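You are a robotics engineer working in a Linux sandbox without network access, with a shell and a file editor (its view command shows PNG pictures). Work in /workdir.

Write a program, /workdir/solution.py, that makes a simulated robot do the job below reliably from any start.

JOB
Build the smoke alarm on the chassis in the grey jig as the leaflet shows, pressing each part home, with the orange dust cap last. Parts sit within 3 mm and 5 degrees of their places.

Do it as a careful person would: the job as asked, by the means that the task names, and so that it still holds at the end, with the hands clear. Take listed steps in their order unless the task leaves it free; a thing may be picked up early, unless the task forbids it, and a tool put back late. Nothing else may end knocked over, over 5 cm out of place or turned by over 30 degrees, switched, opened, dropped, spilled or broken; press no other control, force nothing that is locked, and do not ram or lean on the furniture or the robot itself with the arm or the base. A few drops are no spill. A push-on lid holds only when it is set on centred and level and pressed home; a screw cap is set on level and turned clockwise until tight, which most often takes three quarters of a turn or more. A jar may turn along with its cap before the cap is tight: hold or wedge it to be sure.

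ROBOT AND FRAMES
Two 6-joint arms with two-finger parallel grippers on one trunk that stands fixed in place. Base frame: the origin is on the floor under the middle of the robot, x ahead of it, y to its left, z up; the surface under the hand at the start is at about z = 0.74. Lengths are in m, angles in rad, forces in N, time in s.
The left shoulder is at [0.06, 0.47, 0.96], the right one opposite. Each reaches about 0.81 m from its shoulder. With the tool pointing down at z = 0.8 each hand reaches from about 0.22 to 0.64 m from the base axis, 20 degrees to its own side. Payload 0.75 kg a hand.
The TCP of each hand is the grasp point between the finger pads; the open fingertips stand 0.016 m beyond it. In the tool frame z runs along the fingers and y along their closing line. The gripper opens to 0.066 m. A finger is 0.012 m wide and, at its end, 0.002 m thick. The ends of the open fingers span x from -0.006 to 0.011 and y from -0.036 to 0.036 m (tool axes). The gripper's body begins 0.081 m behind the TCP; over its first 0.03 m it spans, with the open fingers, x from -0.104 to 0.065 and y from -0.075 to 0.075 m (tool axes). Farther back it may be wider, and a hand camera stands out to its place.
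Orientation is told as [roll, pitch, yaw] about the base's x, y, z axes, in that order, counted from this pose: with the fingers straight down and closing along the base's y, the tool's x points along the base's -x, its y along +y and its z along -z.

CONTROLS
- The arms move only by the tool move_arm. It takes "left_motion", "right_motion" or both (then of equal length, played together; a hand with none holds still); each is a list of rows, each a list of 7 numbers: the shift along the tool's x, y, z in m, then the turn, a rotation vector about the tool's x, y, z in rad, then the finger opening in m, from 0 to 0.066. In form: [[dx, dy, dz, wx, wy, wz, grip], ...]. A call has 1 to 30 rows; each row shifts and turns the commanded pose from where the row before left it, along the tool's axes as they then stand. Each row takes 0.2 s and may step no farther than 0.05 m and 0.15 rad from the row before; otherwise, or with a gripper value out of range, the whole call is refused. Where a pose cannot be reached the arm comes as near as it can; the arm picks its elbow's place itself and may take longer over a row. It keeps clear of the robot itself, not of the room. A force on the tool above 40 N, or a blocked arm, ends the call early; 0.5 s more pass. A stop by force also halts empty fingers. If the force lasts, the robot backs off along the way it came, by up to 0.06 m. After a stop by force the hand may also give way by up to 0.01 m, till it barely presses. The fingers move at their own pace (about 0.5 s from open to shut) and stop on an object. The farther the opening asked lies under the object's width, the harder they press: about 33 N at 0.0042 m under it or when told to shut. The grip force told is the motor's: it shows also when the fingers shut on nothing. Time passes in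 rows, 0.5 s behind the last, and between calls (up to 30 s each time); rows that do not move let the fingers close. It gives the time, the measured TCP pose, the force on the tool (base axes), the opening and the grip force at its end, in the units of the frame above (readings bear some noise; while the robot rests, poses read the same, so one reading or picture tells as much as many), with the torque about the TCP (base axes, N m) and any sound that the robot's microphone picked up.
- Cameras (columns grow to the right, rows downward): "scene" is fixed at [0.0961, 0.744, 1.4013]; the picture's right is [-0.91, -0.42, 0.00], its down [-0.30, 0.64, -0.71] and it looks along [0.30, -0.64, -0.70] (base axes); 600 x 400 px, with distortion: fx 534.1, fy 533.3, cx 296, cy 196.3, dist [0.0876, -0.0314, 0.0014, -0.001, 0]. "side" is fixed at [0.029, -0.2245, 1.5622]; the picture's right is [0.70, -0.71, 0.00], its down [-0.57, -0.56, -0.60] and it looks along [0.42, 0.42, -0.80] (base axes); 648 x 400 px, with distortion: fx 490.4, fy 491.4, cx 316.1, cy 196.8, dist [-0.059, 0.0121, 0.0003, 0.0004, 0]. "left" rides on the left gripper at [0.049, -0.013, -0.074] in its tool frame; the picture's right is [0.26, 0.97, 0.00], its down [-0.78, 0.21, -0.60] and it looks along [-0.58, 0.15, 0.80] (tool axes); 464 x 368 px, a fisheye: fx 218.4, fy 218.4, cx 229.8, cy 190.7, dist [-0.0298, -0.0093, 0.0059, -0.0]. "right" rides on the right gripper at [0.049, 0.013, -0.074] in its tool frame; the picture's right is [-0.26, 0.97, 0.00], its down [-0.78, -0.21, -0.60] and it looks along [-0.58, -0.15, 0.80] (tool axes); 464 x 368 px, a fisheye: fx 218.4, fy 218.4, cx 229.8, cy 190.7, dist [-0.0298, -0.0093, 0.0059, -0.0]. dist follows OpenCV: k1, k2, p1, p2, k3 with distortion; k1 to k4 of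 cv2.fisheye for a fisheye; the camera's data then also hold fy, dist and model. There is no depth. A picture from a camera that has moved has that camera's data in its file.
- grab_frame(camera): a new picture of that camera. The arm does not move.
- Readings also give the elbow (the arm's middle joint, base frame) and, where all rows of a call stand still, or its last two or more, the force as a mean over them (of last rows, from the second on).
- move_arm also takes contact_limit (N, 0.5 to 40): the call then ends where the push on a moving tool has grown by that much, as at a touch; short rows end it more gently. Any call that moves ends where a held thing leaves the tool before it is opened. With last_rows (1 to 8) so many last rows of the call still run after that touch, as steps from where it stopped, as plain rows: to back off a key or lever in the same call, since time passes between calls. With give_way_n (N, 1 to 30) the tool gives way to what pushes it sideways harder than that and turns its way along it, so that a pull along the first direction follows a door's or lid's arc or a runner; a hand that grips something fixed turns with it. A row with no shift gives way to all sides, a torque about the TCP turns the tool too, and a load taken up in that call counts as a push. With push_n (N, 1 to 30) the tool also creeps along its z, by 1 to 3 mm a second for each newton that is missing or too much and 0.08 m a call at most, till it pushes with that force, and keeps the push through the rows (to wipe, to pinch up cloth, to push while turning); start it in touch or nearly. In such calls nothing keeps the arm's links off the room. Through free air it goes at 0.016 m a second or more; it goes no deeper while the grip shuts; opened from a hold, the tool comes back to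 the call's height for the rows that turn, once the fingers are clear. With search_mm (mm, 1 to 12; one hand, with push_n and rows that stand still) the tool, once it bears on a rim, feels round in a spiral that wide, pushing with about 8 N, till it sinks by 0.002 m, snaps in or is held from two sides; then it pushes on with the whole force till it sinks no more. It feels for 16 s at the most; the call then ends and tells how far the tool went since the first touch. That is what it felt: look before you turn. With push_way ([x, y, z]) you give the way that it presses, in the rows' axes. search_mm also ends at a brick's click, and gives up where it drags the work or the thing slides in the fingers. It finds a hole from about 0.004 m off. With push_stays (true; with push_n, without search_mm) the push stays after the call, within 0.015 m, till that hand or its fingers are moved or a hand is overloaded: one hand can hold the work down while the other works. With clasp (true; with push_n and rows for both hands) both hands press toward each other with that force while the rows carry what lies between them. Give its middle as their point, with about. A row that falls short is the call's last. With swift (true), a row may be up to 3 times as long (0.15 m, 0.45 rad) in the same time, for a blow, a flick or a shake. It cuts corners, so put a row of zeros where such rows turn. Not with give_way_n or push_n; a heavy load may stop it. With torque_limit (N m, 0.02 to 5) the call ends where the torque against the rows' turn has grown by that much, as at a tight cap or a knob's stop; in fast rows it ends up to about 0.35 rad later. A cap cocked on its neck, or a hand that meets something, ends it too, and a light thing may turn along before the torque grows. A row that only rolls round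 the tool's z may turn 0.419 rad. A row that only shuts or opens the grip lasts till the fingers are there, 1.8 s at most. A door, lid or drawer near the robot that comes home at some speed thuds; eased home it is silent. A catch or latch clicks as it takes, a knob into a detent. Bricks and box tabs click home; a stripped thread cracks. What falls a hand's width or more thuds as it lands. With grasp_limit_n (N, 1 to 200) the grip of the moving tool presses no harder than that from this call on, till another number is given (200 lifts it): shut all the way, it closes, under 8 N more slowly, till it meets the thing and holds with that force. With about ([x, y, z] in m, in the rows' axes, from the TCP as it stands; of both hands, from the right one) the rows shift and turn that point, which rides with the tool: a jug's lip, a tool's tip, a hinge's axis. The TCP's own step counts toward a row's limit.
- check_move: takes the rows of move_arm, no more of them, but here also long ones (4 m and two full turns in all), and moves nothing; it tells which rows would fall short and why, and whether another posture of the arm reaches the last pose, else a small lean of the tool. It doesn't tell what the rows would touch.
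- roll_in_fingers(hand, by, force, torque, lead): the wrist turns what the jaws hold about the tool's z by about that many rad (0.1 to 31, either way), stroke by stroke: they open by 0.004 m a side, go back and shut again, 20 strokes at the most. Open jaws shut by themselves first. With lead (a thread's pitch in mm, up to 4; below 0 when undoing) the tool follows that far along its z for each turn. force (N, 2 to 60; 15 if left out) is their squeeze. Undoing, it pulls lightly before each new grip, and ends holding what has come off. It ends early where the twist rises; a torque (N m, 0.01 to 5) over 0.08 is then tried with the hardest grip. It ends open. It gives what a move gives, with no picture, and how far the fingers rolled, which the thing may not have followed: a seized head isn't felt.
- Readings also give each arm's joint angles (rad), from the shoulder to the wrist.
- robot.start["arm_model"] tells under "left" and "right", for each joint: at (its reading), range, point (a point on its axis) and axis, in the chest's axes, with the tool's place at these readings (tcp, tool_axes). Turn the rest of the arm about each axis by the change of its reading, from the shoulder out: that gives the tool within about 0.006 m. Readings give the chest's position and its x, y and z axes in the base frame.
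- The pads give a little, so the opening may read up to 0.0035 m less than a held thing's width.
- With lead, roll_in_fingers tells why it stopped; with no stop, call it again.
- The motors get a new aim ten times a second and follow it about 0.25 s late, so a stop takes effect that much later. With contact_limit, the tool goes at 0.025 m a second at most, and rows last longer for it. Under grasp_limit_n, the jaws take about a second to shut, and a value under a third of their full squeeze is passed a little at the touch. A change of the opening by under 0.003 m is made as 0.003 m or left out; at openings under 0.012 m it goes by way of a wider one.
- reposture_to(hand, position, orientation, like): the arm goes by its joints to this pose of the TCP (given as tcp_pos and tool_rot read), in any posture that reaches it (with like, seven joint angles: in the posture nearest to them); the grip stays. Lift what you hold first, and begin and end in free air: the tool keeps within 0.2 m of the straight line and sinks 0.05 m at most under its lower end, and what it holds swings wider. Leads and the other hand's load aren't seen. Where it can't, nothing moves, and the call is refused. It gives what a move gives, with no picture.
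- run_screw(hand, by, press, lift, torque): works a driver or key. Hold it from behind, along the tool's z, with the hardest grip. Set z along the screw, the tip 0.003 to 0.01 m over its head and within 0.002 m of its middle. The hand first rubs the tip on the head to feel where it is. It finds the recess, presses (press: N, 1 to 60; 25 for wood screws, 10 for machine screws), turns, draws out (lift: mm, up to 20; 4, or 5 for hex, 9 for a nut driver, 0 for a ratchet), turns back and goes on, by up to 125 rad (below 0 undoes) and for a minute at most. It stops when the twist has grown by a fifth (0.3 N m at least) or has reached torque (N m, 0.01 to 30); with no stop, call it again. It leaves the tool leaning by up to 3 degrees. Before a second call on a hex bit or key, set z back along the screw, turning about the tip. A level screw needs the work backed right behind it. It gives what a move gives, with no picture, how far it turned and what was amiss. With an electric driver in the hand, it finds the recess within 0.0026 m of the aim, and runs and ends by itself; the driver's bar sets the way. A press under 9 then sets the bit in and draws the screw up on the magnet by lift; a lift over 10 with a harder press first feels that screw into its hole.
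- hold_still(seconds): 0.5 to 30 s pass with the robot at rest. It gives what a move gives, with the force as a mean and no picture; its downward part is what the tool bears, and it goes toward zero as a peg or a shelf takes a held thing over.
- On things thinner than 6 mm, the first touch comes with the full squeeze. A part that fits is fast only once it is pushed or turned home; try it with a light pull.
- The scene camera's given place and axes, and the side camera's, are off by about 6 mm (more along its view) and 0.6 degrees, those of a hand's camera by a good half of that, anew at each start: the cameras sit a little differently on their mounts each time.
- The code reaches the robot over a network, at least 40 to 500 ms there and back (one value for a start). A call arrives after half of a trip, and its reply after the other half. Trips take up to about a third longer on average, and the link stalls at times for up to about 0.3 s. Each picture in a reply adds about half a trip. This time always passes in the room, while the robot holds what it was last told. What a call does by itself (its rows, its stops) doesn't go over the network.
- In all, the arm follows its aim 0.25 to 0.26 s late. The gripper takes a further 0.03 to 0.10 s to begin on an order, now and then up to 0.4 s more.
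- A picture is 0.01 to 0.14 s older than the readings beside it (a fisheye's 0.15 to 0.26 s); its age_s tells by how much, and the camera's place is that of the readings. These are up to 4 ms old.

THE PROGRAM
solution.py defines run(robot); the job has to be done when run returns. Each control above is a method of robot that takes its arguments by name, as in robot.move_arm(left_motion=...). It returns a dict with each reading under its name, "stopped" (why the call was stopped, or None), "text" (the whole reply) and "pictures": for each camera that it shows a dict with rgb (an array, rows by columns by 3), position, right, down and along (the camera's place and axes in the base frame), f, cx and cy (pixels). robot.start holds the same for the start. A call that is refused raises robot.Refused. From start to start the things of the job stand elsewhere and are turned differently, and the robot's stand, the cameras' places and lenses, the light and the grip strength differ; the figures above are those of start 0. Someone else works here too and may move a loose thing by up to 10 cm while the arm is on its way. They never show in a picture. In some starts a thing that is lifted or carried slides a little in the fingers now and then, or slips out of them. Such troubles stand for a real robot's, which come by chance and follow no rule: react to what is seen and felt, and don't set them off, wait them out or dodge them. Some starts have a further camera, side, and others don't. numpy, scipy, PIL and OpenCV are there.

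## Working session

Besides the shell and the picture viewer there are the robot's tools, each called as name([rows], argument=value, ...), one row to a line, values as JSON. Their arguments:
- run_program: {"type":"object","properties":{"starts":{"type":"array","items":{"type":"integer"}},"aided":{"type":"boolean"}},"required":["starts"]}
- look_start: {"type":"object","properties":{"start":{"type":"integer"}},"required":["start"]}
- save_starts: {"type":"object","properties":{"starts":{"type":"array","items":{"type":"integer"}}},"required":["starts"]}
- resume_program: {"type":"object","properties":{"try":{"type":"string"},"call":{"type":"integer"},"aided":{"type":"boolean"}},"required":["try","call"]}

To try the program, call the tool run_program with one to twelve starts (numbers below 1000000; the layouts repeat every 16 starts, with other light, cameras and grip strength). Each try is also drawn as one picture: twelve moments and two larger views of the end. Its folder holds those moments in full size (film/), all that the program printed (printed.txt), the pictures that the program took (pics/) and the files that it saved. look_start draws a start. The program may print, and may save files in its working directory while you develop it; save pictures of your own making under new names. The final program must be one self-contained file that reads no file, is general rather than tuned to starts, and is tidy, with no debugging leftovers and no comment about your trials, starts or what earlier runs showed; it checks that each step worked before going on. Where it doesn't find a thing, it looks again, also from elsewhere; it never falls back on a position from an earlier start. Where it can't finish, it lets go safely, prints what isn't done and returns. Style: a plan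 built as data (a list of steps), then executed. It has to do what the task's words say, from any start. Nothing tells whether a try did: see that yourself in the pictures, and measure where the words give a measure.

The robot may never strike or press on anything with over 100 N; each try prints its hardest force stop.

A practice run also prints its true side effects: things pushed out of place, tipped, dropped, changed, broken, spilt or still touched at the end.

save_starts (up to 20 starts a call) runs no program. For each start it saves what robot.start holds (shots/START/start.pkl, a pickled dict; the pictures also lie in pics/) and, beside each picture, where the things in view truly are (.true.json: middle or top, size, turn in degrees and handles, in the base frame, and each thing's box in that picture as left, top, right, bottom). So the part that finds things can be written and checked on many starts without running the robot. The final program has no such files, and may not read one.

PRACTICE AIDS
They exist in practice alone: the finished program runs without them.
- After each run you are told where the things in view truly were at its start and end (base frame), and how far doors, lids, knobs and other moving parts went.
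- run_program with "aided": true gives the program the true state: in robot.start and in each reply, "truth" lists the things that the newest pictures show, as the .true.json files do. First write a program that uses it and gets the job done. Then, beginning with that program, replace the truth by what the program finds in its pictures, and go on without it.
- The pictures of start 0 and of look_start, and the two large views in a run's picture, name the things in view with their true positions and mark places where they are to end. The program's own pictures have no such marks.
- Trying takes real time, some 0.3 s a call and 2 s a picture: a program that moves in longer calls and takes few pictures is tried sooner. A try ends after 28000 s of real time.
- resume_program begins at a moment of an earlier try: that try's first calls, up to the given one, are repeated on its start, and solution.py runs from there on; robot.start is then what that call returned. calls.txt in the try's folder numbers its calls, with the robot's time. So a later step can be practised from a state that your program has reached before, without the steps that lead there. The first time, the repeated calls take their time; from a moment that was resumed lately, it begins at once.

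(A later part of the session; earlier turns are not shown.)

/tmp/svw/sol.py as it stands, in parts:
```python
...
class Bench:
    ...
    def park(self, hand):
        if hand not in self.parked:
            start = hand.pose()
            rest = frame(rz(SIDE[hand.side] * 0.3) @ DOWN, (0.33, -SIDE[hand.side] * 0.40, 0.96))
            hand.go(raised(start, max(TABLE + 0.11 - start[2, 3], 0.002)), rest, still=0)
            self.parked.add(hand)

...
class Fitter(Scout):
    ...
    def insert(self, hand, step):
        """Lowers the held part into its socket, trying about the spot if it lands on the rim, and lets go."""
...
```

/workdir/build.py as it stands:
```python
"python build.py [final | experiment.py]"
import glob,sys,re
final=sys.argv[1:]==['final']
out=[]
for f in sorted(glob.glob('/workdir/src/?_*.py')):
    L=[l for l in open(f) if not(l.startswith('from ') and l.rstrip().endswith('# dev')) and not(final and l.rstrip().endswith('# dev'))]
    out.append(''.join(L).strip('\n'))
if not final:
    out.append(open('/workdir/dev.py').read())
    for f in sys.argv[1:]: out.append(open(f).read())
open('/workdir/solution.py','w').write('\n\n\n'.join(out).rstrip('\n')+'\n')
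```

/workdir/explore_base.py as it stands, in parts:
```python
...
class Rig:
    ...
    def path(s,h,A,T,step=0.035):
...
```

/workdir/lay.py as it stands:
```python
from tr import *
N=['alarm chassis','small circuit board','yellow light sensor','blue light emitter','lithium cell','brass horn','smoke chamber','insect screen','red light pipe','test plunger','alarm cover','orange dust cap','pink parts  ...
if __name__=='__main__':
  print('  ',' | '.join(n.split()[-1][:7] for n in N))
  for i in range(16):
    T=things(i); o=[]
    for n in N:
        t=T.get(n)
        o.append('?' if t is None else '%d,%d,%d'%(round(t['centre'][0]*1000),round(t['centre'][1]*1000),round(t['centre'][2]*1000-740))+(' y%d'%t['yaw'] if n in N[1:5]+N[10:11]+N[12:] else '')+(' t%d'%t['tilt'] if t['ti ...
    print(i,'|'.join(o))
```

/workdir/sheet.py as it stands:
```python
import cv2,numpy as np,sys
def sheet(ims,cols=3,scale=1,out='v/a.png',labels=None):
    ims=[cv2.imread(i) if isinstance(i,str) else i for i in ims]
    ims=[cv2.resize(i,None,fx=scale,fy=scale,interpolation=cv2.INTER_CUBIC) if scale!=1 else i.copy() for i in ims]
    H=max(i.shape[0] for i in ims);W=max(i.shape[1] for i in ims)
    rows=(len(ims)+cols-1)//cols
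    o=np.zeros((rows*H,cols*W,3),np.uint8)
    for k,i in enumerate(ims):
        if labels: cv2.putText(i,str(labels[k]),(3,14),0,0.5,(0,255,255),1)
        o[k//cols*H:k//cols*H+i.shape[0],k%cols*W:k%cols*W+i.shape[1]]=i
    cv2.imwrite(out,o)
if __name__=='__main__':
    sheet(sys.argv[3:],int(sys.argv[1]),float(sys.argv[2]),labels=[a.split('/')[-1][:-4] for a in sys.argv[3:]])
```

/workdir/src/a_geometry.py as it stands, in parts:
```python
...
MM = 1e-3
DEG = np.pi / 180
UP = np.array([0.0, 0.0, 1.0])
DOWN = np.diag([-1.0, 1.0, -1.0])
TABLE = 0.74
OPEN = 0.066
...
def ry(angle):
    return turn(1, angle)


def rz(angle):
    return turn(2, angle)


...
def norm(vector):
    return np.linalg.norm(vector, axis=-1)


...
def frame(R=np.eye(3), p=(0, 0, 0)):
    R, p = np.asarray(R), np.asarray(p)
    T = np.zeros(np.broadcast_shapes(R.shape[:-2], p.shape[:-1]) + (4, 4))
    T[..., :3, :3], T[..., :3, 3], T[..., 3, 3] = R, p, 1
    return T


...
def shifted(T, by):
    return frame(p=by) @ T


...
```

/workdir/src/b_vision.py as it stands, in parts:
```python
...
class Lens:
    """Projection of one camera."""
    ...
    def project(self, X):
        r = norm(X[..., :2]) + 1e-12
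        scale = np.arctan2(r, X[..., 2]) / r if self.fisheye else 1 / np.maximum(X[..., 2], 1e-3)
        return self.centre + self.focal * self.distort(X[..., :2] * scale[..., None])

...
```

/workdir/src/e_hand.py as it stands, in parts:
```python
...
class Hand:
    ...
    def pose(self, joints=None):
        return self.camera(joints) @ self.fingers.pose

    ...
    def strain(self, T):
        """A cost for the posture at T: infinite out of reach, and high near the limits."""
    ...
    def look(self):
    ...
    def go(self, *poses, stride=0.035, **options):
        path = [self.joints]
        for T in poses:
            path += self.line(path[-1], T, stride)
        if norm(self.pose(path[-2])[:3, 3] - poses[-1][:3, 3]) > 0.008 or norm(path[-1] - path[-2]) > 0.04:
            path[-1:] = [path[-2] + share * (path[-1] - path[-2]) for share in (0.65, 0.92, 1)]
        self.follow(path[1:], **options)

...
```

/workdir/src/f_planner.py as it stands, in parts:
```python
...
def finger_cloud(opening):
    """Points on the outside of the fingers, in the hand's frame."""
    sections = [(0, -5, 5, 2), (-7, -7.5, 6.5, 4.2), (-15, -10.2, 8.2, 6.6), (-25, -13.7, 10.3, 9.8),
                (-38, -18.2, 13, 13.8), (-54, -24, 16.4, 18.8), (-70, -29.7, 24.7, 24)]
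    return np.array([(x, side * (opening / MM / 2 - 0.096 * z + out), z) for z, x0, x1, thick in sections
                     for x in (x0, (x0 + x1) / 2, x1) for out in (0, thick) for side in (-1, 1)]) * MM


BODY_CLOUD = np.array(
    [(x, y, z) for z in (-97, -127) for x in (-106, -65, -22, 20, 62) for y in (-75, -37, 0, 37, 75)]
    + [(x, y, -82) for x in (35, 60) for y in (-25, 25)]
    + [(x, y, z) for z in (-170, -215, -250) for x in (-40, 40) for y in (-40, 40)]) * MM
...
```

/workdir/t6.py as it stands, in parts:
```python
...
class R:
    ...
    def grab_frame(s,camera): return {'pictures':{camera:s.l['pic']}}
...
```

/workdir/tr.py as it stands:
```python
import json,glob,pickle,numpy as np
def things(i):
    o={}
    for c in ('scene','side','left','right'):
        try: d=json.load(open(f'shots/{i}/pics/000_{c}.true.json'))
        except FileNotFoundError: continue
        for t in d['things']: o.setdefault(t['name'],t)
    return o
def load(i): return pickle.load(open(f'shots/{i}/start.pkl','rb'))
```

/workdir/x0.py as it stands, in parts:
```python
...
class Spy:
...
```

```bash
cd /workdir && cat > x4.py <<'E'
def run(robot):
    robot=Spy(robot); f=Fitter(robot)
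    robot.grab_frame(camera='scene')
    L=robot.truth['alarm leaflet']; c=np.array(L['centre']); w,d,h=L['size']; R=rz((L['yaw']+90)*DEG)
    n=R@np.array([-h,0,d])/np.hypot(h,d)
    for hand in f.hands: f.park(hand)
    for v,u in ((.27,.375),(.27,.125),(.27,-.125),(.27,-.375),(-.02,.375),(-.02,.125),(-.02,-.125),(-.02,-.375),(-.3,.375),(-.3,.125),(-.3,-.125),(-.3,-.375)):
        p=c+R@np.array([v*d,u*w,v*h]); best=[]
        for hand in f.hands:
            for dist in (0.04,0.055,0.07,0.09,0.11,0.14,0.18):
                yaw,lean=np.meshgrid(np.arange(-50,51,5)*DEG,np.arange(30,95,5)*DEG)
                Rr=(rz(yaw)@ry(-lean)@DOWN).reshape(-1,3,3)
                P=frame(Rr,p-Rr@[0.015+0.3*dist,0,dist])
                cost=hand.strain(P)*0.1+np.arccos(-Rr[:,:,2]@n)**2*3+dist*30
                pts=np.vstack([BODY_CLOUD,finger_cloud(OPEN)])@np.swapaxes(Rr,1,2)+P[:,None,:3,3]
                cost[((pts-c)@n).min(1)<0.025]=np.inf; cost[pts[...,2].min(1)<TABLE+0.065]=np.inf
                best.append((cost.min(),hand,P[cost.argmin()],dist))
        cost,hand,P,dist=min(best,key=lambda b:b[0]); print(u,v,hand.side,dist,round(cost,1))
        if not np.isfinite(cost): continue
        for o in f.hands:
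            if o is not hand and o not in f.parked: o.go(shifted(o.pose(),0.06*n)); f.park(o)
        f.parked.discard(hand)
        try:
            hand.go(shifted(hand.pose(),0.01*n),shifted(P,0.03*n),P,still=2)
        except Setback as e: print(e)
        hand.look()
E
python build.py x0.py x4.py && python -c "import solution"
```

```text
(no output)
```

run_program(starts=[17], aided=true)

```text
start 17: the program crashed; ended at 0 s after 1 calls; force stops 0; side effects: none; picture: runs/014_start17/film.png
truly, at the start (base frame, m): insect screen middle [0.451, -0.083, 0.755], turned -74.0 degrees; test plunger middle [0.358, 0.116, 0.756], turned 150.0 degrees; red light pipe middle [0.363, -0.104, 0.761], turned 93.0 degrees; small circuit board middle [0.349, -0.043, 0.762], turned -154.0 degrees; blue light emitter middle [0.274, -0.004, 0.746], turned -14.0 degrees; yellow light sensor middle [0.414, -0.142, 0.744], turned -172.0 degrees; lithium cell middle [0.572, -0.053, 0.748], turned 172.0 degrees; brass horn middle [0.353, 0.148, 0.747], turned -163.0 degrees; smoke chamber middle [0.473, -0.013, 0.759], turned -103.0 degrees; alarm cover middle [0.501, 0.235, 0.764], turned -118.0 degrees; orange dust cap middle [0.349, 0.227, 0.75], turned 94.0 degrees; pink parts holder middle [0.392, -0.072, 0.747], turned -87.0 degrees; pink board rest middle [0.275, 0.22, 0.747], turned -90.0 degrees; alarm chassis middle [0.47, 0.09, 0.758], turned -90.0 degrees; standby battery middle [0.525, -0.42, 0.771], turned -88.0 degrees; main circuit board middle [0.415, -0.465, 0.769], turned -90.0 degrees
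truly, at the end (base frame, m): insect screen middle [0.451, -0.083, 0.755], turned -74.0 degrees; test plunger middle [0.358, 0.116, 0.756], turned 150.0 degrees; red light pipe middle [0.363, -0.104, 0.761], turned 93.0 degrees; small circuit board middle [0.349, -0.043, 0.762], turned -154.0 degrees; blue light emitter middle [0.274, -0.004, 0.746], turned -14.0 degrees; yellow light sensor middle [0.414, -0.142, 0.744], turned -172.0 degrees; lithium cell middle [0.572, -0.053, 0.748], turned 172.0 degrees; brass horn middle [0.353, 0.148, 0.747], turned -163.0 degrees; smoke chamber middle [0.473, -0.013, 0.759], turned -103.0 degrees; alarm cover middle [0.501, 0.235, 0.764], turned -118.0 degrees; orange dust cap middle [0.349, 0.227, 0.75], turned 94.0 degrees; pink parts holder middle [0.392, -0.072, 0.747], turned -87.0 degrees; pink board rest middle [0.275, 0.22, 0.747], turned -90.0 degrees; alarm chassis middle [0.47, 0.09, 0.758], turned -90.0 degrees; standby battery middle [0.525, -0.42, 0.771], turned -88.0 degrees; main circuit board middle [0.415, -0.465, 0.769], turned -90.0 degrees
Traceback (most recent call last):
  File "solution.py", line 2050, in run
    L=robot.truth['alarm leaflet']; c=np.array(L['centre']); w,d,h=L['size']; R=rz((L['yaw']+90)*DEG)
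      ~~~~~~~~~~~^^^^^^^^^^^^^^^^^
KeyError: 'alarm leaflet'
```

```bash
cd /workdir && grep -l leaflet shots/1/pics/*.json; python - <<'E'
import json,glob
for f in glob.glob('shots/1/pics/*.true.json'):
    d=json.load(open(f)); d=d if isinstance(d,list) else d['things']
    print([t for t in d if 'leaf' in t['name']])
E
python lay.py >/dev/null; python - <<'E'
import tr
for i in range(16):
    T=tr.things(i); T=T if isinstance(T,dict) else {t['name']:t for t in T}
    print(i,T.get('alarm leaflet',{}).get('centre'),T.get('alarm leaflet',{}).get('yaw'),end='; ')
E
```

```text
shots/1/pics/000_left.true.json
shots/1/pics/000_right.true.json
shots/1/pics/000_scene.true.json
shots/1/pics/000_side.true.json
[{'name': 'alarm leaflet', 'centre': [0.707, 0.173, 0.873], 'size': [0.42, 0.193, 0.265], 'yaw': -93.0, 'tilt': 0, 'foot_top_z': [0.74, 1.005], 'box': [399, 110, 646, 406]}]
[{'name': 'alarm leaflet', 'centre': [0.707, 0.173, 0.873], 'size': [0.42, 0.193, 0.265], 'yaw': -93.0, 'tilt': 0, 'foot_top_z': [0.74, 1.005], 'box': [-21, 63, 246, 363]}]
[{'name': 'alarm leaflet', 'centre': [0.707, 0.173, 0.873], 'size': [0.42, 0.193, 0.265], 'yaw': -93.0, 'tilt': 0, 'foot_top_z': [0.74, 1.005], 'box': [280, 199, 422, 336]}]
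[{'name': 'alarm leaflet', 'centre': [0.707, 0.173, 0.873], 'size': [0.42, 0.193, 0.265], 'yaw': -93.0, 'tilt': 0, 'foot_top_z': [0.74, 1.005], 'box': [54, 203, 275, 375]}]
0 [0.771, 0.139, 0.873] -89.0; 1 [0.707, 0.173, 0.873] -93.0; 2 [0.732, 0.021, 0.873] -93.0; 3 None None; 4 None None; 5 None None; 6 [0.698, 0.125, 0.873] -90.0; 7 None None; 8 None None; 9 None None; 10 None None; 11 None None; 12 None None; 13 [0.766, 0.194, 0.873] -90.0; 14 None None; 15 [0.707, 0.066, 0.873] -94.0; 
```

```bash
cd /workdir && sed -i "s/L=robot.truth\['alarm leaflet'\]/L=dict(centre=[0.707,0.173,0.873],size=[0.42,0.193,0.265],yaw=-93)/" x4.py && python build.py x0.py x4.py && python -c "import solution"
```

```text
(no output)
```

run_program(starts=[17], aided=true)

```text
start 17: the program ran to its end; ended at 48 s after 27 calls; force stops 0; side effects: none; picture: runs/015_start17/film.png
truly, at the start (base frame, m): insect screen middle [0.451, -0.083, 0.755], turned -74.0 degrees; test plunger middle [0.358, 0.116, 0.756], turned 150.0 degrees; red light pipe middle [0.363, -0.104, 0.761], turned 93.0 degrees; small circuit board middle [0.349, -0.043, 0.762], turned -154.0 degrees; blue light emitter middle [0.274, -0.004, 0.746], turned -14.0 degrees; yellow light sensor middle [0.414, -0.142, 0.744], turned -172.0 degrees; lithium cell middle [0.572, -0.053, 0.748], turned 172.0 degrees; brass horn middle [0.353, 0.148, 0.747], turned -163.0 degrees; smoke chamber middle [0.473, -0.013, 0.759], turned -103.0 degrees; alarm cover middle [0.501, 0.235, 0.764], turned -118.0 degrees; orange dust cap middle [0.349, 0.227, 0.75], turned 94.0 degrees; pink parts holder middle [0.392, -0.072, 0.747], turned -87.0 degrees; pink board rest middle [0.275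, 0.22, 0.747], turned -90.0 degrees; alarm chassis middle [0.47, 0.09, 0.758], turned -90.0 degrees; standby battery middle [0.525, -0.42, 0.771], turned -88.0 degrees; main circuit board middle [0.415, -0.465, 0.769], turned -90.0 degrees
truly, at the end (base frame, m): insect screen middle [0.451, -0.083, 0.755], turned -74.0 degrees; test plunger middle [0.358, 0.116, 0.756], turned 150.0 degrees; red light pipe middle [0.363, -0.104, 0.761], turned 93.0 degrees; small circuit board middle [0.349, -0.043, 0.762], turned -154.0 degrees; blue light emitter middle [0.274, -0.004, 0.746], turned -14.0 degrees; yellow light sensor middle [0.414, -0.142, 0.744], turned -172.0 degrees; lithium cell middle [0.572, -0.053, 0.748], turned 172.0 degrees; brass horn middle [0.353, 0.148, 0.747], turned -163.0 degrees; smoke chamber middle [0.473, -0.013, 0.759], turned -103.0 degrees; alarm cover middle [0.501, 0.235, 0.764], turned -118.0 degrees; orange dust cap middle [0.349, 0.227, 0.75], turned 94.0 degrees; alarm leaflet middle [0.708, 0.173, 0.873], turned -93.0 degrees; alarm chassis middle [0.47, 0.09, 0.758], turned -90.0 degrees; main circuit board middle [0.415, -0.465, 0.769], turned -90.0 degrees; dark board rest middle [0.415, -0.465, 0.747], turned -90.0 degrees; pink parts holder middle [0.392, -0.072, 0.747], turned -87.0 degrees
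0.375 0.27 left 0.04 1.2
0.125 0.27 left 0.04 1.2
-0.125 0.27 left 0.04 1.4
-0.375 0.27 left 0.055 2.4
0.375 -0.02 left 0.04 1.3
0.125 -0.02 left 0.04 1.2
-0.125 -0.02 left 0.04 1.2
-0.375 -0.02 left 0.04 1.5
0.375 -0.3 left 0.04 1.4
0.125 -0.3 left 0.04 1.3
-0.125 -0.3 left 0.04 1.2
-0.375 -0.3 left 0.04 1.3
```

```bash
cd /workdir && python - <<'E'
import glob,cv2,numpy as np
from sheet import sheet
F=sorted(glob.glob('runs/015_start17/pics/*left.png'),key=lambda f:int(f.split('/')[-1].split('_')[0]))[1:]
print(len(F))
sheet([cv2.resize(cv2.convertScaleAbs(cv2.imread(f),alpha=1.3)[0:190,110:340],None,fx=2,fy=2,interpolation=cv2.INTER_CUBIC) for f in F],4,1)
E
```

```text
12
```

View /workdir/v/a.png

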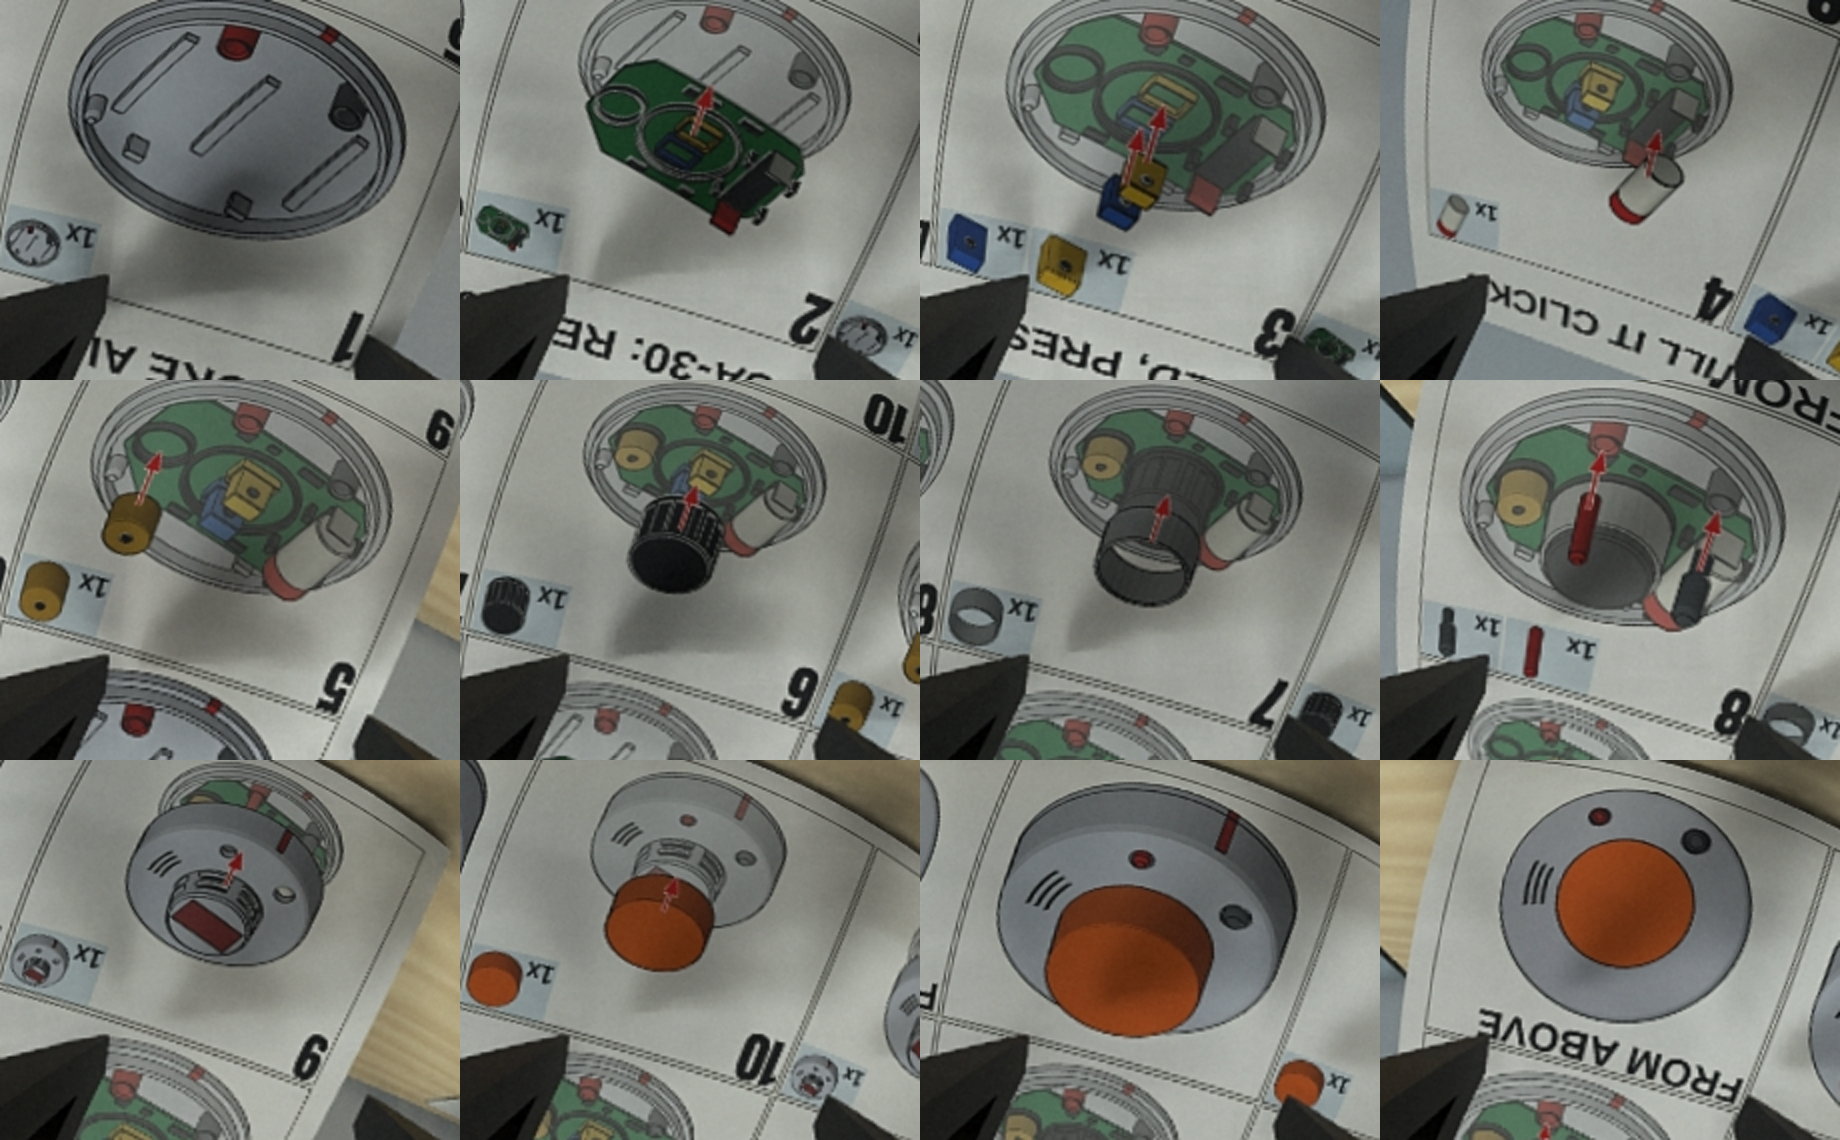

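```bash
cd /workdir && ls runs/013_start17/fits | grep -E 'sensor|emitter' | tr '\n' ' '; python - <<'E'
import glob,cv2
from sheet import sheet
F=[f for f in sorted(glob.glob('runs/013_start17/fits/*')) if any(f.split('/')[-1].startswith('%03d'%n) for n in (61,62,63,94,95,96,105,106,107,116,117,78,79,86,87,88)) and ('sensor' in f or 'emitter' in f)]
I=[cv2.imread(f) for f in F]
I=[cv2.resize(i,(440,220),interpolation=cv2.INTER_CUBIC) for i in I]
sheet(I,4,1,labels=[f.split('/')[-1] for f in F])
E
```

```text
045_sensor.jpg 046_sensor.jpg 047_sensor.jpg 048_sensor.jpg 049_sensor.jpg 050_sensor.jpg 051_sensor.jpg 052_sensor.jpg 053_sensor.jpg 054_sensor.jpg 055_sensor.jpg 056_sensor.jpg 057_sensor.jpg 058_sensor.jpg 059_sensor.jpg 060_sensor.jpg 061_sensor.jpg 062_sensor.jpg 063_sensor.jpg 064_sensor.jpg 065_sensor.jpg 066_sensor.jpg 067_sensor.jpg 068_sensor.jpg 069_sensor.jpg 070_sensor.jpg 071_sensor.jpg 072_sensor.jpg 073_sensor.jpg 074_sensor.jpg 075_sensor.jpg 076_sensor.jpg 078_emitter.jpg 079_emitter.jpg 080_emitter.jpg 081_emitter.jpg 082_emitter.jpg 083_emitter.jpg 084_emitter.jpg 085_emitter.jpg 086_emitter.jpg 087_emitter.jpg 088_emitter.jpg 089_emitter.jpg 090_emitter.jpg 091_emitter.jpg 092_emitter.jpg 093_emitter.jpg 094_emitter.jpg 095_emitter.jpg 096_emitter.jpg 097_emitter.jpg 098_emitter.jpg 099_emitter.jpg 100_emitter.jpg 101_emitter.jpg 102_emitter.jpg 103_emitter.jpg 104_emitter.jpg 105_emitter.jpg 106_emitter.jpg 107_emitter.jpg 108_emitter.jpg 109_emitter.jpg 110_emitter.jpg 111_emitter.jpg 112_emitter.jpg 113_emitter.jpg 114_emitter.jpg 115_emitter.jpg 116_emitter.jpg 117_emitter.jpg 118_emitter.jpg 119_emitter.jpg 120_emitter.jpg 121_emitter.jpg 122_emitter.jpg 123_emitter.jpg 124_emitter.jpg 125_emitter.jpg 126_emitter.jpg 127_emitter.jpg 128_emitter.jpg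 129_emitter.jpg 130_emitter.jpg 131_emitter.jpg 132_emitter.jpg 133_emitter.jpg 134_emitter.jpg 135_emitter.jpg 136_emitter.jpg 137_emitter.jpg 138_emitter.jpg 139_emitter.jpg 140_emitter.jpg 141_emitter.jpg 142_emitter.jpg 143_emitter.jpg 144_emitter.jpg 145_emitter.jpg 146_emitter.jpg 147_emitter.jpg 148_emitter.jpg 149_emitter.jpg 150_emitter.jpg 151_emitter.jpg 152_emitter.jpg 153_emitter.jpg 154_emitter.jpg 155_emitter.jpg 156_emitter.jpg 157_emitter.jpg 158_emitter.jpg 
```

View /workdir/v/a.png

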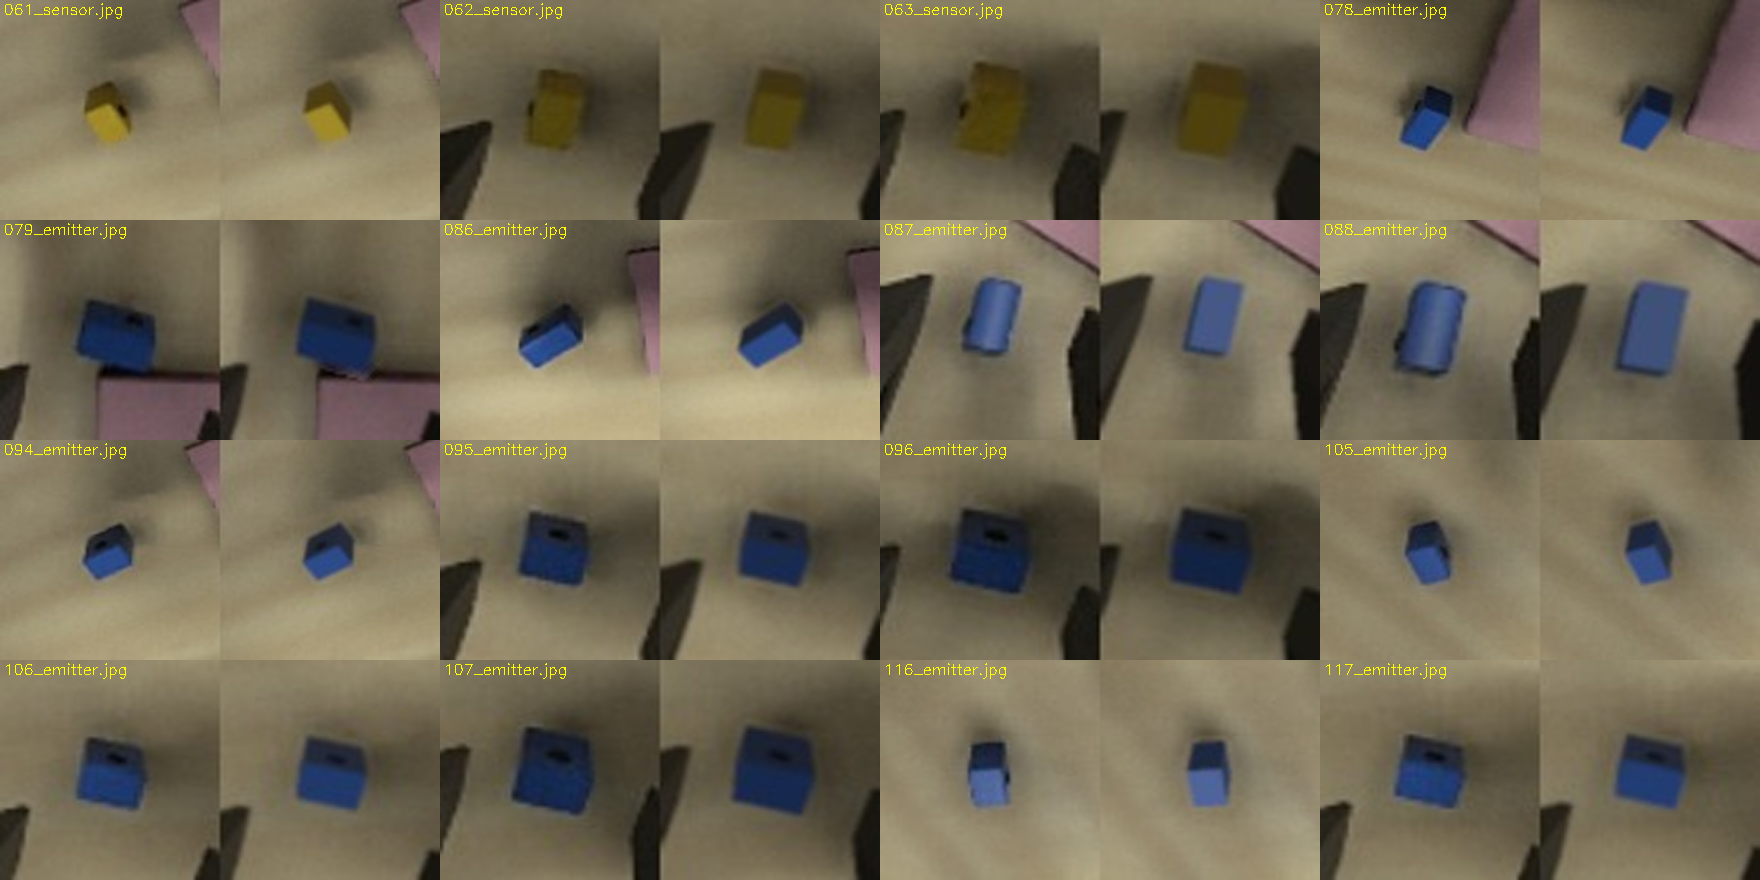

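```bash
cd /workdir && grep -hE 'TRUTH.*(sensor|emitter)' runs/0*/trace.txt | cut -c1-130 | head -50; grep -hiE 'sensor' runs/01[01]*/trace.txt | grep -iE 'tru' | cut -c1-200 | head -20
```

```text
29|188|15 TRUTH yellow sensor [617.00 16.00 4.00] -122.00 90
31|157|16 TRUTH yellow sensor [236.00 113.00 4.00] 38.00 90
40|198|18 TRUTH yellow sensor [364.00 27.00 8.00] 120.00 0
49|248|21 TRUTH yellow sensor [571.00 -322.00 4.00] 1.00 90
54|288|24 TRUTH yellow sensor [571.00 -322.00 4.00] 1.00 90
29|151|15 TRUTH yellow sensor [419.00 124.00 4.00] -101.00 90
40|200|18 TRUTH yellow sensor [488.00 144.00 23.00] -155.00 90
46|197|22 TRUTH yellow sensor [236 113 4] 38 90
55|239|24 TRUTH yellow sensor [416 327 8] 159 0
73|290|29 TRUTH yellow sensor [464 90 30] 90 0
75|316|30 TRUTH yellow sensor [464 90 30] 90 0
77|325|31 TRUTH blue emitter [337 198 4] 124 90
86|363|34 TRUTH blue emitter [358 316 4] 20 90
144|528|52 TRUTH blue emitter [490 82 28] 131 99
48|202|22 TRUTH yellow sensor [419 124 4] -101 90
66|258|28 TRUTH yellow sensor [513 140 31] 91 0
42|194|21 TRUTH yellow sensor [299 -206 4] 99 90
51|242|24 TRUTH yellow sensor [449 -311 14] -120 0
55|264|27 TRUTH yellow sensor [464 -281 12] -105 90
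45|236|58 TRUTH yellow sensor [414 -142 4] -172 90 est-truth [-2.93 -0.13 0.01] z axis [-0.14 0.99 -0]
53|283|62 TRUTH yellow sensor [331 25 4] -45 90 est-truth [1.13 1 0.07] z axis [-0.71 -0.71 -0]
61|333|66 TRUTH yellow sensor [275 140 8] -180 0 est-truth [-0.42 -0.87 -0.03] z axis [-0 -0 1]
76|380|71 TRUTH yellow sensor [463 90 30] 91 0 est-truth [-0.13 0.5 0.97] z axis [-0 0 1]
78|388|73 TRUTH blue emitter [274 -4 6] -14 90 est-truth [-2.47 -0.61 -0.03] z axis [0.99 -0.17 0]
86|422|76 TRUTH blue emitter [274 146 6] -67 90 est-truth [0.17 -0.9 -0.02] z axis [0.39 -0.92 -0]
94|463|79 TRUTH blue emitter [274 137 8] 92 0 est-truth [-0.11 0.59 -0.02] z axis [0 0 1]
105|510|82 TRUTH blue emitter [403 323 8] 68 0 est-truth [-0.04 1.04 -0.01] z axis [-0 0 1]
116|558|86 TRUTH blue emitter [405 324 8] 69 0 est-truth [0.47 0.69 -0.01] z axis [-0 0 1]
127|605|89 TRUTH blue emitter [405 323 8] 68 0 est-truth [-0.01 0.83 -0.01] z axis [-0 0 1]
138|650|91 TRUTH blue emitter [404 322 8] 68 0 est-truth [0.22 1.32 -0.01] z axis [-0 0 1]
149|697|94 TRUTH blue emitter [405 324 8] 68 0 est-truth [0.93 0.51 -0.01] z axis [-0 0 1]
46|260|62 TRUTH yellow sensor [428 26 10] 30 90 est-truth [1.62 0.08 0.03] z axis [0.5 -0.87 0]
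54|305|66 TRUTH yellow sensor [350 81 4] -46 90 est-truth [-0.43 -1.03 0.03] z axis [-0.71 -0.7 -0]
62|347|69 TRUTH yellow sensor [349 80 8] 134 0 est-truth [0.13 -1.98 -0.03] z axis [0 0 1]
73|384|73 TRUTH yellow sensor [513 140 30] 90 0 est-truth [-0.09 0.41 0.91] z axis [0 -0 1]
75|396|74 TRUTH blue emitter [300 -70 4] -42 90 est-truth [0.65 -2.38 0.05] z axis [-0.66 -0.75 0]
83|433|77 TRUTH blue emitter [349 82 4] -46 90 est-truth [0.39 -1.45 0.02] z axis [-0.71 -0.71 -0]
91|472|80 TRUTH blue emitter [267 132 8] -68 0 est-truth [-0.23 -3.18 -0.03] z axis [-0 0 1]
46|197|22 TRUTH yellow sensor [236 113 4] 38 90
55|239|24 TRUTH yellow sensor [416 327 8] 159 0
73|290|29 AFTER yellow sensor True [-0.98 0.85 -0.81] [-4.07 2.55 0.76]
73|290|29 TRUTH yellow sensor [464 90 30] 90 0
75|316|30 AFTER yellow sensor True [-0.88 1.13 -1.07] [-3.34 3.38 1.23]
75|316|30 TRUTH yellow sensor [464 90 30] 90 0
48|202|22 TRUTH yellow sensor [419 124 4] -101 90
66|258|28 TRUTH yellow sensor [513 140 31] 91 0
42|194|21 TRUTH yellow sensor [299 -206 4] 99 90
51|242|24 TRUTH yellow sensor [449 -311 14] -120 0
55|264|27 TRUTH yellow sensor [464 -281 12] -105 90
```

```bash
cd /workdir && cat > t21.py <<'E'
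import sys; sys.path.insert(0,'src')
import glob,json,cv2,numpy as np
from b_vision import *
from sheet import sheet
out=[];lab=[]
for run,items in (('013_start17',[(range(60,64),(275,140,8),-180),(range(93,97),(274,137,8),92),(range(104,150),(404,323,8),68),(range(77,160),(463,90,30),91)]),('013_start19',[(range(61,64),(349,80,8),134),(range(90,94),(267,132,8),-68),(range(74,140),(513,140,30),90)])):
  F=[f for f in sorted(glob.glob(f'runs/{run}/pics/*.png'),key=lambda f:int(f.split('/')[-1].split('_')[0])) if not f.split('/')[-1].startswith('000') and ('left' in f or 'right' in f)]
  for ns,p,yaw in items:
    p=np.array(p)*MM+TABLE*UP; y=rz(yaw*DEG)[:,1]; c=[]
    for n in ns:
      if n>len(F): break
      j=json.load(open(F[n-1][:-4]+'.json')); d=np.array(j['position'])-p
      if d@y/norm(d)<-0.25 and norm(d)<0.25: c.append((d@y/norm(d)**2,n,j))
    for _,n,j in sorted(c,key=lambda a:a[0])[:3]:
      im=cv2.imread(F[n-1]); j['rgb']=im; L=Lens(j); R=np.array([j['right'],j['down'],j['along']]); u,v=L.project(R@(p-j['position'])).astype(int)
      if 45<u<420 and 45<v<320: out.append(cv2.resize(cv2.convertScaleAbs(im[v-45:v+45,u-45:u+45],alpha=1.5),(300,300),interpolation=cv2.INTER_CUBIC)); lab.append(f'{run[-2:]} {n}')
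print(lab); sheet(out,4,1,labels=lab)
E
python t21.py
```

```text
['17 127', '17 149', '19 62']
```

View /workdir/v/a.png

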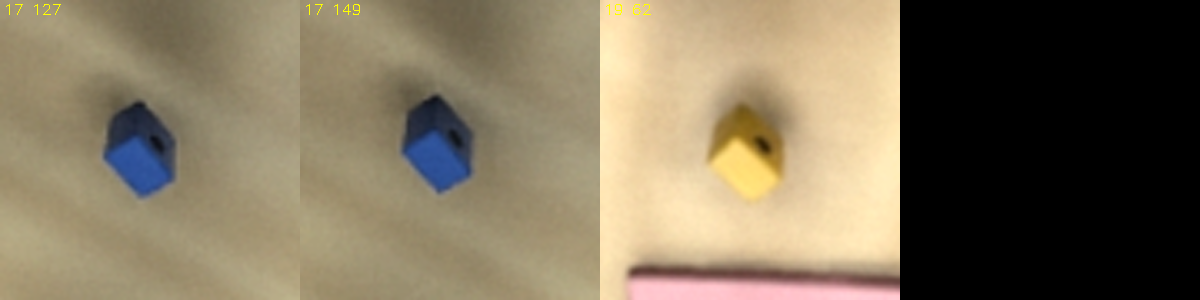

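```bash
cd /workdir && sed -n '/^66|.*fitting cost/,/^76|.*DONE/p' runs/013_start17/trace.txt | cut -c1-150 | grep -v 'in hand' | head -70; cat t11.py
```

```text
66|346|66 fitting cost 0.07 lean 0.45
66|351|66     mv l 20 [460.9 91 54.3] err [0.7 2.4 0.2] [0.2 -0.3 0.4] F [-0.3 1.2 2.1]
67|351|67   fit 67 chassis  px 2.81 e 0.88 c 0.86 d [0.1 -0 -0] [0.2 0.6 0.1]
67|351|67   fit 67 circuit board  px 1.6 e 0.73 c 0.96 d [-0.3 1 2.6] [0.4 0.2 0.4]
67|351|67   fit 67 yellow sensor held px 2.69 e 0.85 c 0.81 d [-0.3 -0.2 -0.2] [-1.6 0.2 0.1]
67|351|67 OFFSET [0.3 2.72 23.09] 0.35 False
67|354|67     mv l 5 [458.5 89 38.5] err [-1.7 0.7 -2.7] [0.4 0.6 -0.2] F [-4.7 5 0.6]
68|354|67   fit 68 chassis  px 1.85 e 0.87 c 0.87 d [0.3 -0.3 -0.8] [0.3 0.5 0.2]
68|354|67   fit 68 circuit board  px 0.93 e 0.72 c 0.97 d [-0.5 0.7 1.4] [0.3 -0.3 -0.5]
68|354|67   fit 68 yellow sensor held px 2.69 e 0.7 c 0.82 d [0.1 1 0.4] [5.8 -3.5 -0.8]
68|354|67 OFFSET [-1.71 1.04 8.01] 0.43 False
68|355|67     mv l 1 [458.5 88.7 35.8] err [-1.6 0.4 -2] [0.2 0.5 -0.3] F [-4.2 3.8 1]
69|355|68   fit 69 chassis  px 1.68 e 0.85 c 0.87 d [0.4 -0.6 -0.6] [0.1 0.5 0.1]
69|355|68   fit 69 circuit board  px 0.82 e 0.72 c 0.97 d [-0.2 0.6 1] [-0.2 0 -0.3]
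69|355|68   fit 69 yellow sensor held px 2.69 e 0.77 c 0.84 d [-0.1 0.1 -0.3] [2.8 -0.6 -1.3]
69|355|68 OFFSET [-1.93 1.01 5.29] 0.47 False
69|357|68     mv l 1 [459.5 89.2 34.5] err [-0.5 1 -1.1] [0.4 -0 -0] F [-2.2 1.2 1.6]
70|357|68   fit 70 chassis  px 1.68 e 0.86 c 0.87 d [0 -0.1 -0.6] [0.4 0.5 0]
70|357|68   fit 70 circuit board  px 0.78 e 0.71 c 0.97 d [-0.4 0.5 1.2] [0 -0.4 -0.2]
70|357|68   fit 70 yellow sensor held px 2.69 e 0.74 c 0.84 d [-0.2 1.2 1] [2.3 -1.4 0.5]
70|357|68 OFFSET [-0.6 1.26 4] 0.35 False
70|359|68     mv l 1 [463.4 85.1 39.2] err [3.4 -2.9 3.5] [-0.5 -0.6 0.2] F [-0.8 0.4 -1.7]
71|359|69   fit 71 chassis  px 1.65 e 0.88 c 0.87 d [0.2 -0.4 -0.4] [0.1 0.1 0]
71|359|69   fit 71 circuit board  px 0.76 e 0.66 c 0.96 d [-0.1 0.3 1.4] [0.3 -0.2 0.4]
71|359|69   fit 71 yellow sensor held px 2.69 e 0.81 c 0.89 d [-0 -0.7 -1.1] [-0.6 -1.2 -0.3]
71|359|69 OFFSET [3.05 -2.6 8.72] 0.7 False
71|361|69     mv l 1 [460.4 86.4 38.9] err [0.4 -1.6 2.2] [-0.3 0 0.1] F [5 -4.8 -2.5]
72|361|69   fit 72 chassis  px 1.66 e 0.87 c 0.86 d [0.1 -0.1 -0.7] [0.2 0.4 0.1]
72|361|69   fit 72 circuit board  px 0.74 e 0.67 c 0.96 d [-0.3 0.5 1.3] [0.1 -0.3 0]
72|361|69   fit 72 yellow sensor held px 2.69 e 0.83 c 0.81 d [-0 -0.8 -1.3] [-0.8 -0.5 -1]
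72|361|69 OFFSET [0.36 -1.36 8.43] 0.3 False
72|363|69     mv l 1 [460.1 88.4 36] err [0.1 0.5 -0.9] [0 -0 -0.1] F [-1.1 1.7 1.5]
73|363|69   fit 73 chassis  px 1.65 e 0.87 c 0.87 d [-0.1 -0.3 -0.4] [0.2 0.5 0]
73|363|69   fit 73 circuit board  px 0.74 e 0.71 c 0.97 d [-0.3 0.5 1] [0 -0.2 0]
73|363|70   fit 73 yellow sensor held px 2.69 e 0.76 c 0.83 d [-0.2 0.5 0.2] [2 -0.7 -0.5]
73|363|70 OFFSET [-0.08 0.99 5.18] 0.33 False
73|365|70     mv l 1 [460.2 88.8 35.3] err [0.2 1.1 -0.5] [0.2 0 -0] F [-1.6 1.9 1.4]
74|365|70   fit 74 chassis  px 1.61 e 0.87 c 0.87 d [0.2 -0.5 -0.4] [0.2 0.4 -0]
74|365|70   fit 74 circuit board  px 0.73 e 0.71 c 0.97 d [-0.3 0.4 1] [-0 -0.5 -0.2]
74|365|70   fit 74 yellow sensor held px 2.69 e 0.78 c 0.86 d [-0.3 0.2 -0.2] [1.3 0.3 -0.2]
74|365|70 OFFSET [-0.13 1.11 4.48] 0.44 False
74|365|70 DESCEND [0 0]
74|367|70     mv l 2 [459.4 87.4 31.6] err [-0.5 -0.2 0.5] [-0.2 0.3 0.1] F [-2.1 1.5 4.9]
75|367|70   fit 75 chassis  px 1.73 e 0.87 c 0.87 d [0.2 -0.1 -0.6] [0.2 0.3 0]
75|367|70   fit 75 circuit board  px 0.74 e 0.72 c 0.97 d [-0.3 0.6 1.1] [-0.2 -0.3 -0.2]
75|367|71   fit 75 yellow sensor held px 2.69 e 0.74 c 0.86 d [-0.2 1.9 1.9] [3.2 -3 0.3]
75|367|71 OFFSET [-0.83 -0.16 1.24] 0.5 False
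75|369|71     mv l 2 [459.8 86.8 29.8] err [0.6 -0.7 1.2] [-0.2 -0.2 -0] F [0.9 -2.2 4.8]
75|372|71 press 10 [-2 3.7 13.2]
75|375|71 REPLY heard: snap
75|375|71 press 22 [-1.9 3.4 21.6]
76|377|71   fit 76 chassis  px 1.83 e 0.87 c 0.87 d [-0 0.1 -0.7] [0.2 -0.1 -0]
76|377|71   fit 76 circuit board  px 0.75 e 0.66 c 0.96 d [-0.7 1.1 2.1] [-1 0 -0.4]
76|377|71   fit 76 yellow sensor held px 2.69 e 0.75 c 0.79 d [-0.3 1.3 1.1] [2.4 -1 0.7]
76|377|71 OFFSET [0.53 -1.39 -2.27] 0.9 True
76|380|71     mv l 4 [461.1 85.2 55.6] err [0 -0.3 -1.2] [-0 0 0] F [2.4 -2.7 -2.9]
76|380|71 DONE yellow sensor [True False]
import pickle,sys,numpy as np,glob
sys.path.insert(0,'src')
from a_geometry import *
np.set_printoptions(precision=1,suppress=True,linewidth=190,sign=' ')
M=pickle.load(open(f'runs/{sys.argv[1]}/moves.pkl','rb'))
f=lambda v:' '.join('%5.1f'%x for x in v*1e3)
for a,m in list(zip(M,M[1:]))[int(sys.argv[2]):int(sys.argv[3])]:
    R=rz(m['goal'][0]).T; P=lambda q:R@(forward(m['side'],q)@frame(p=(0,0,.016)))[:3,3]
    print('want',f(m['goal']-m['before']),'|cmd',f(m['c1']-m['c0']),'|got',f(m['after']-m['before']),'|want',f(P(m['goal'])-P(m['before'])),'err',f(P(m['after'])-P(m['goal'])),'creep',f(P(m['before'])-P(a['after'])))
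print(m['goal'])
```

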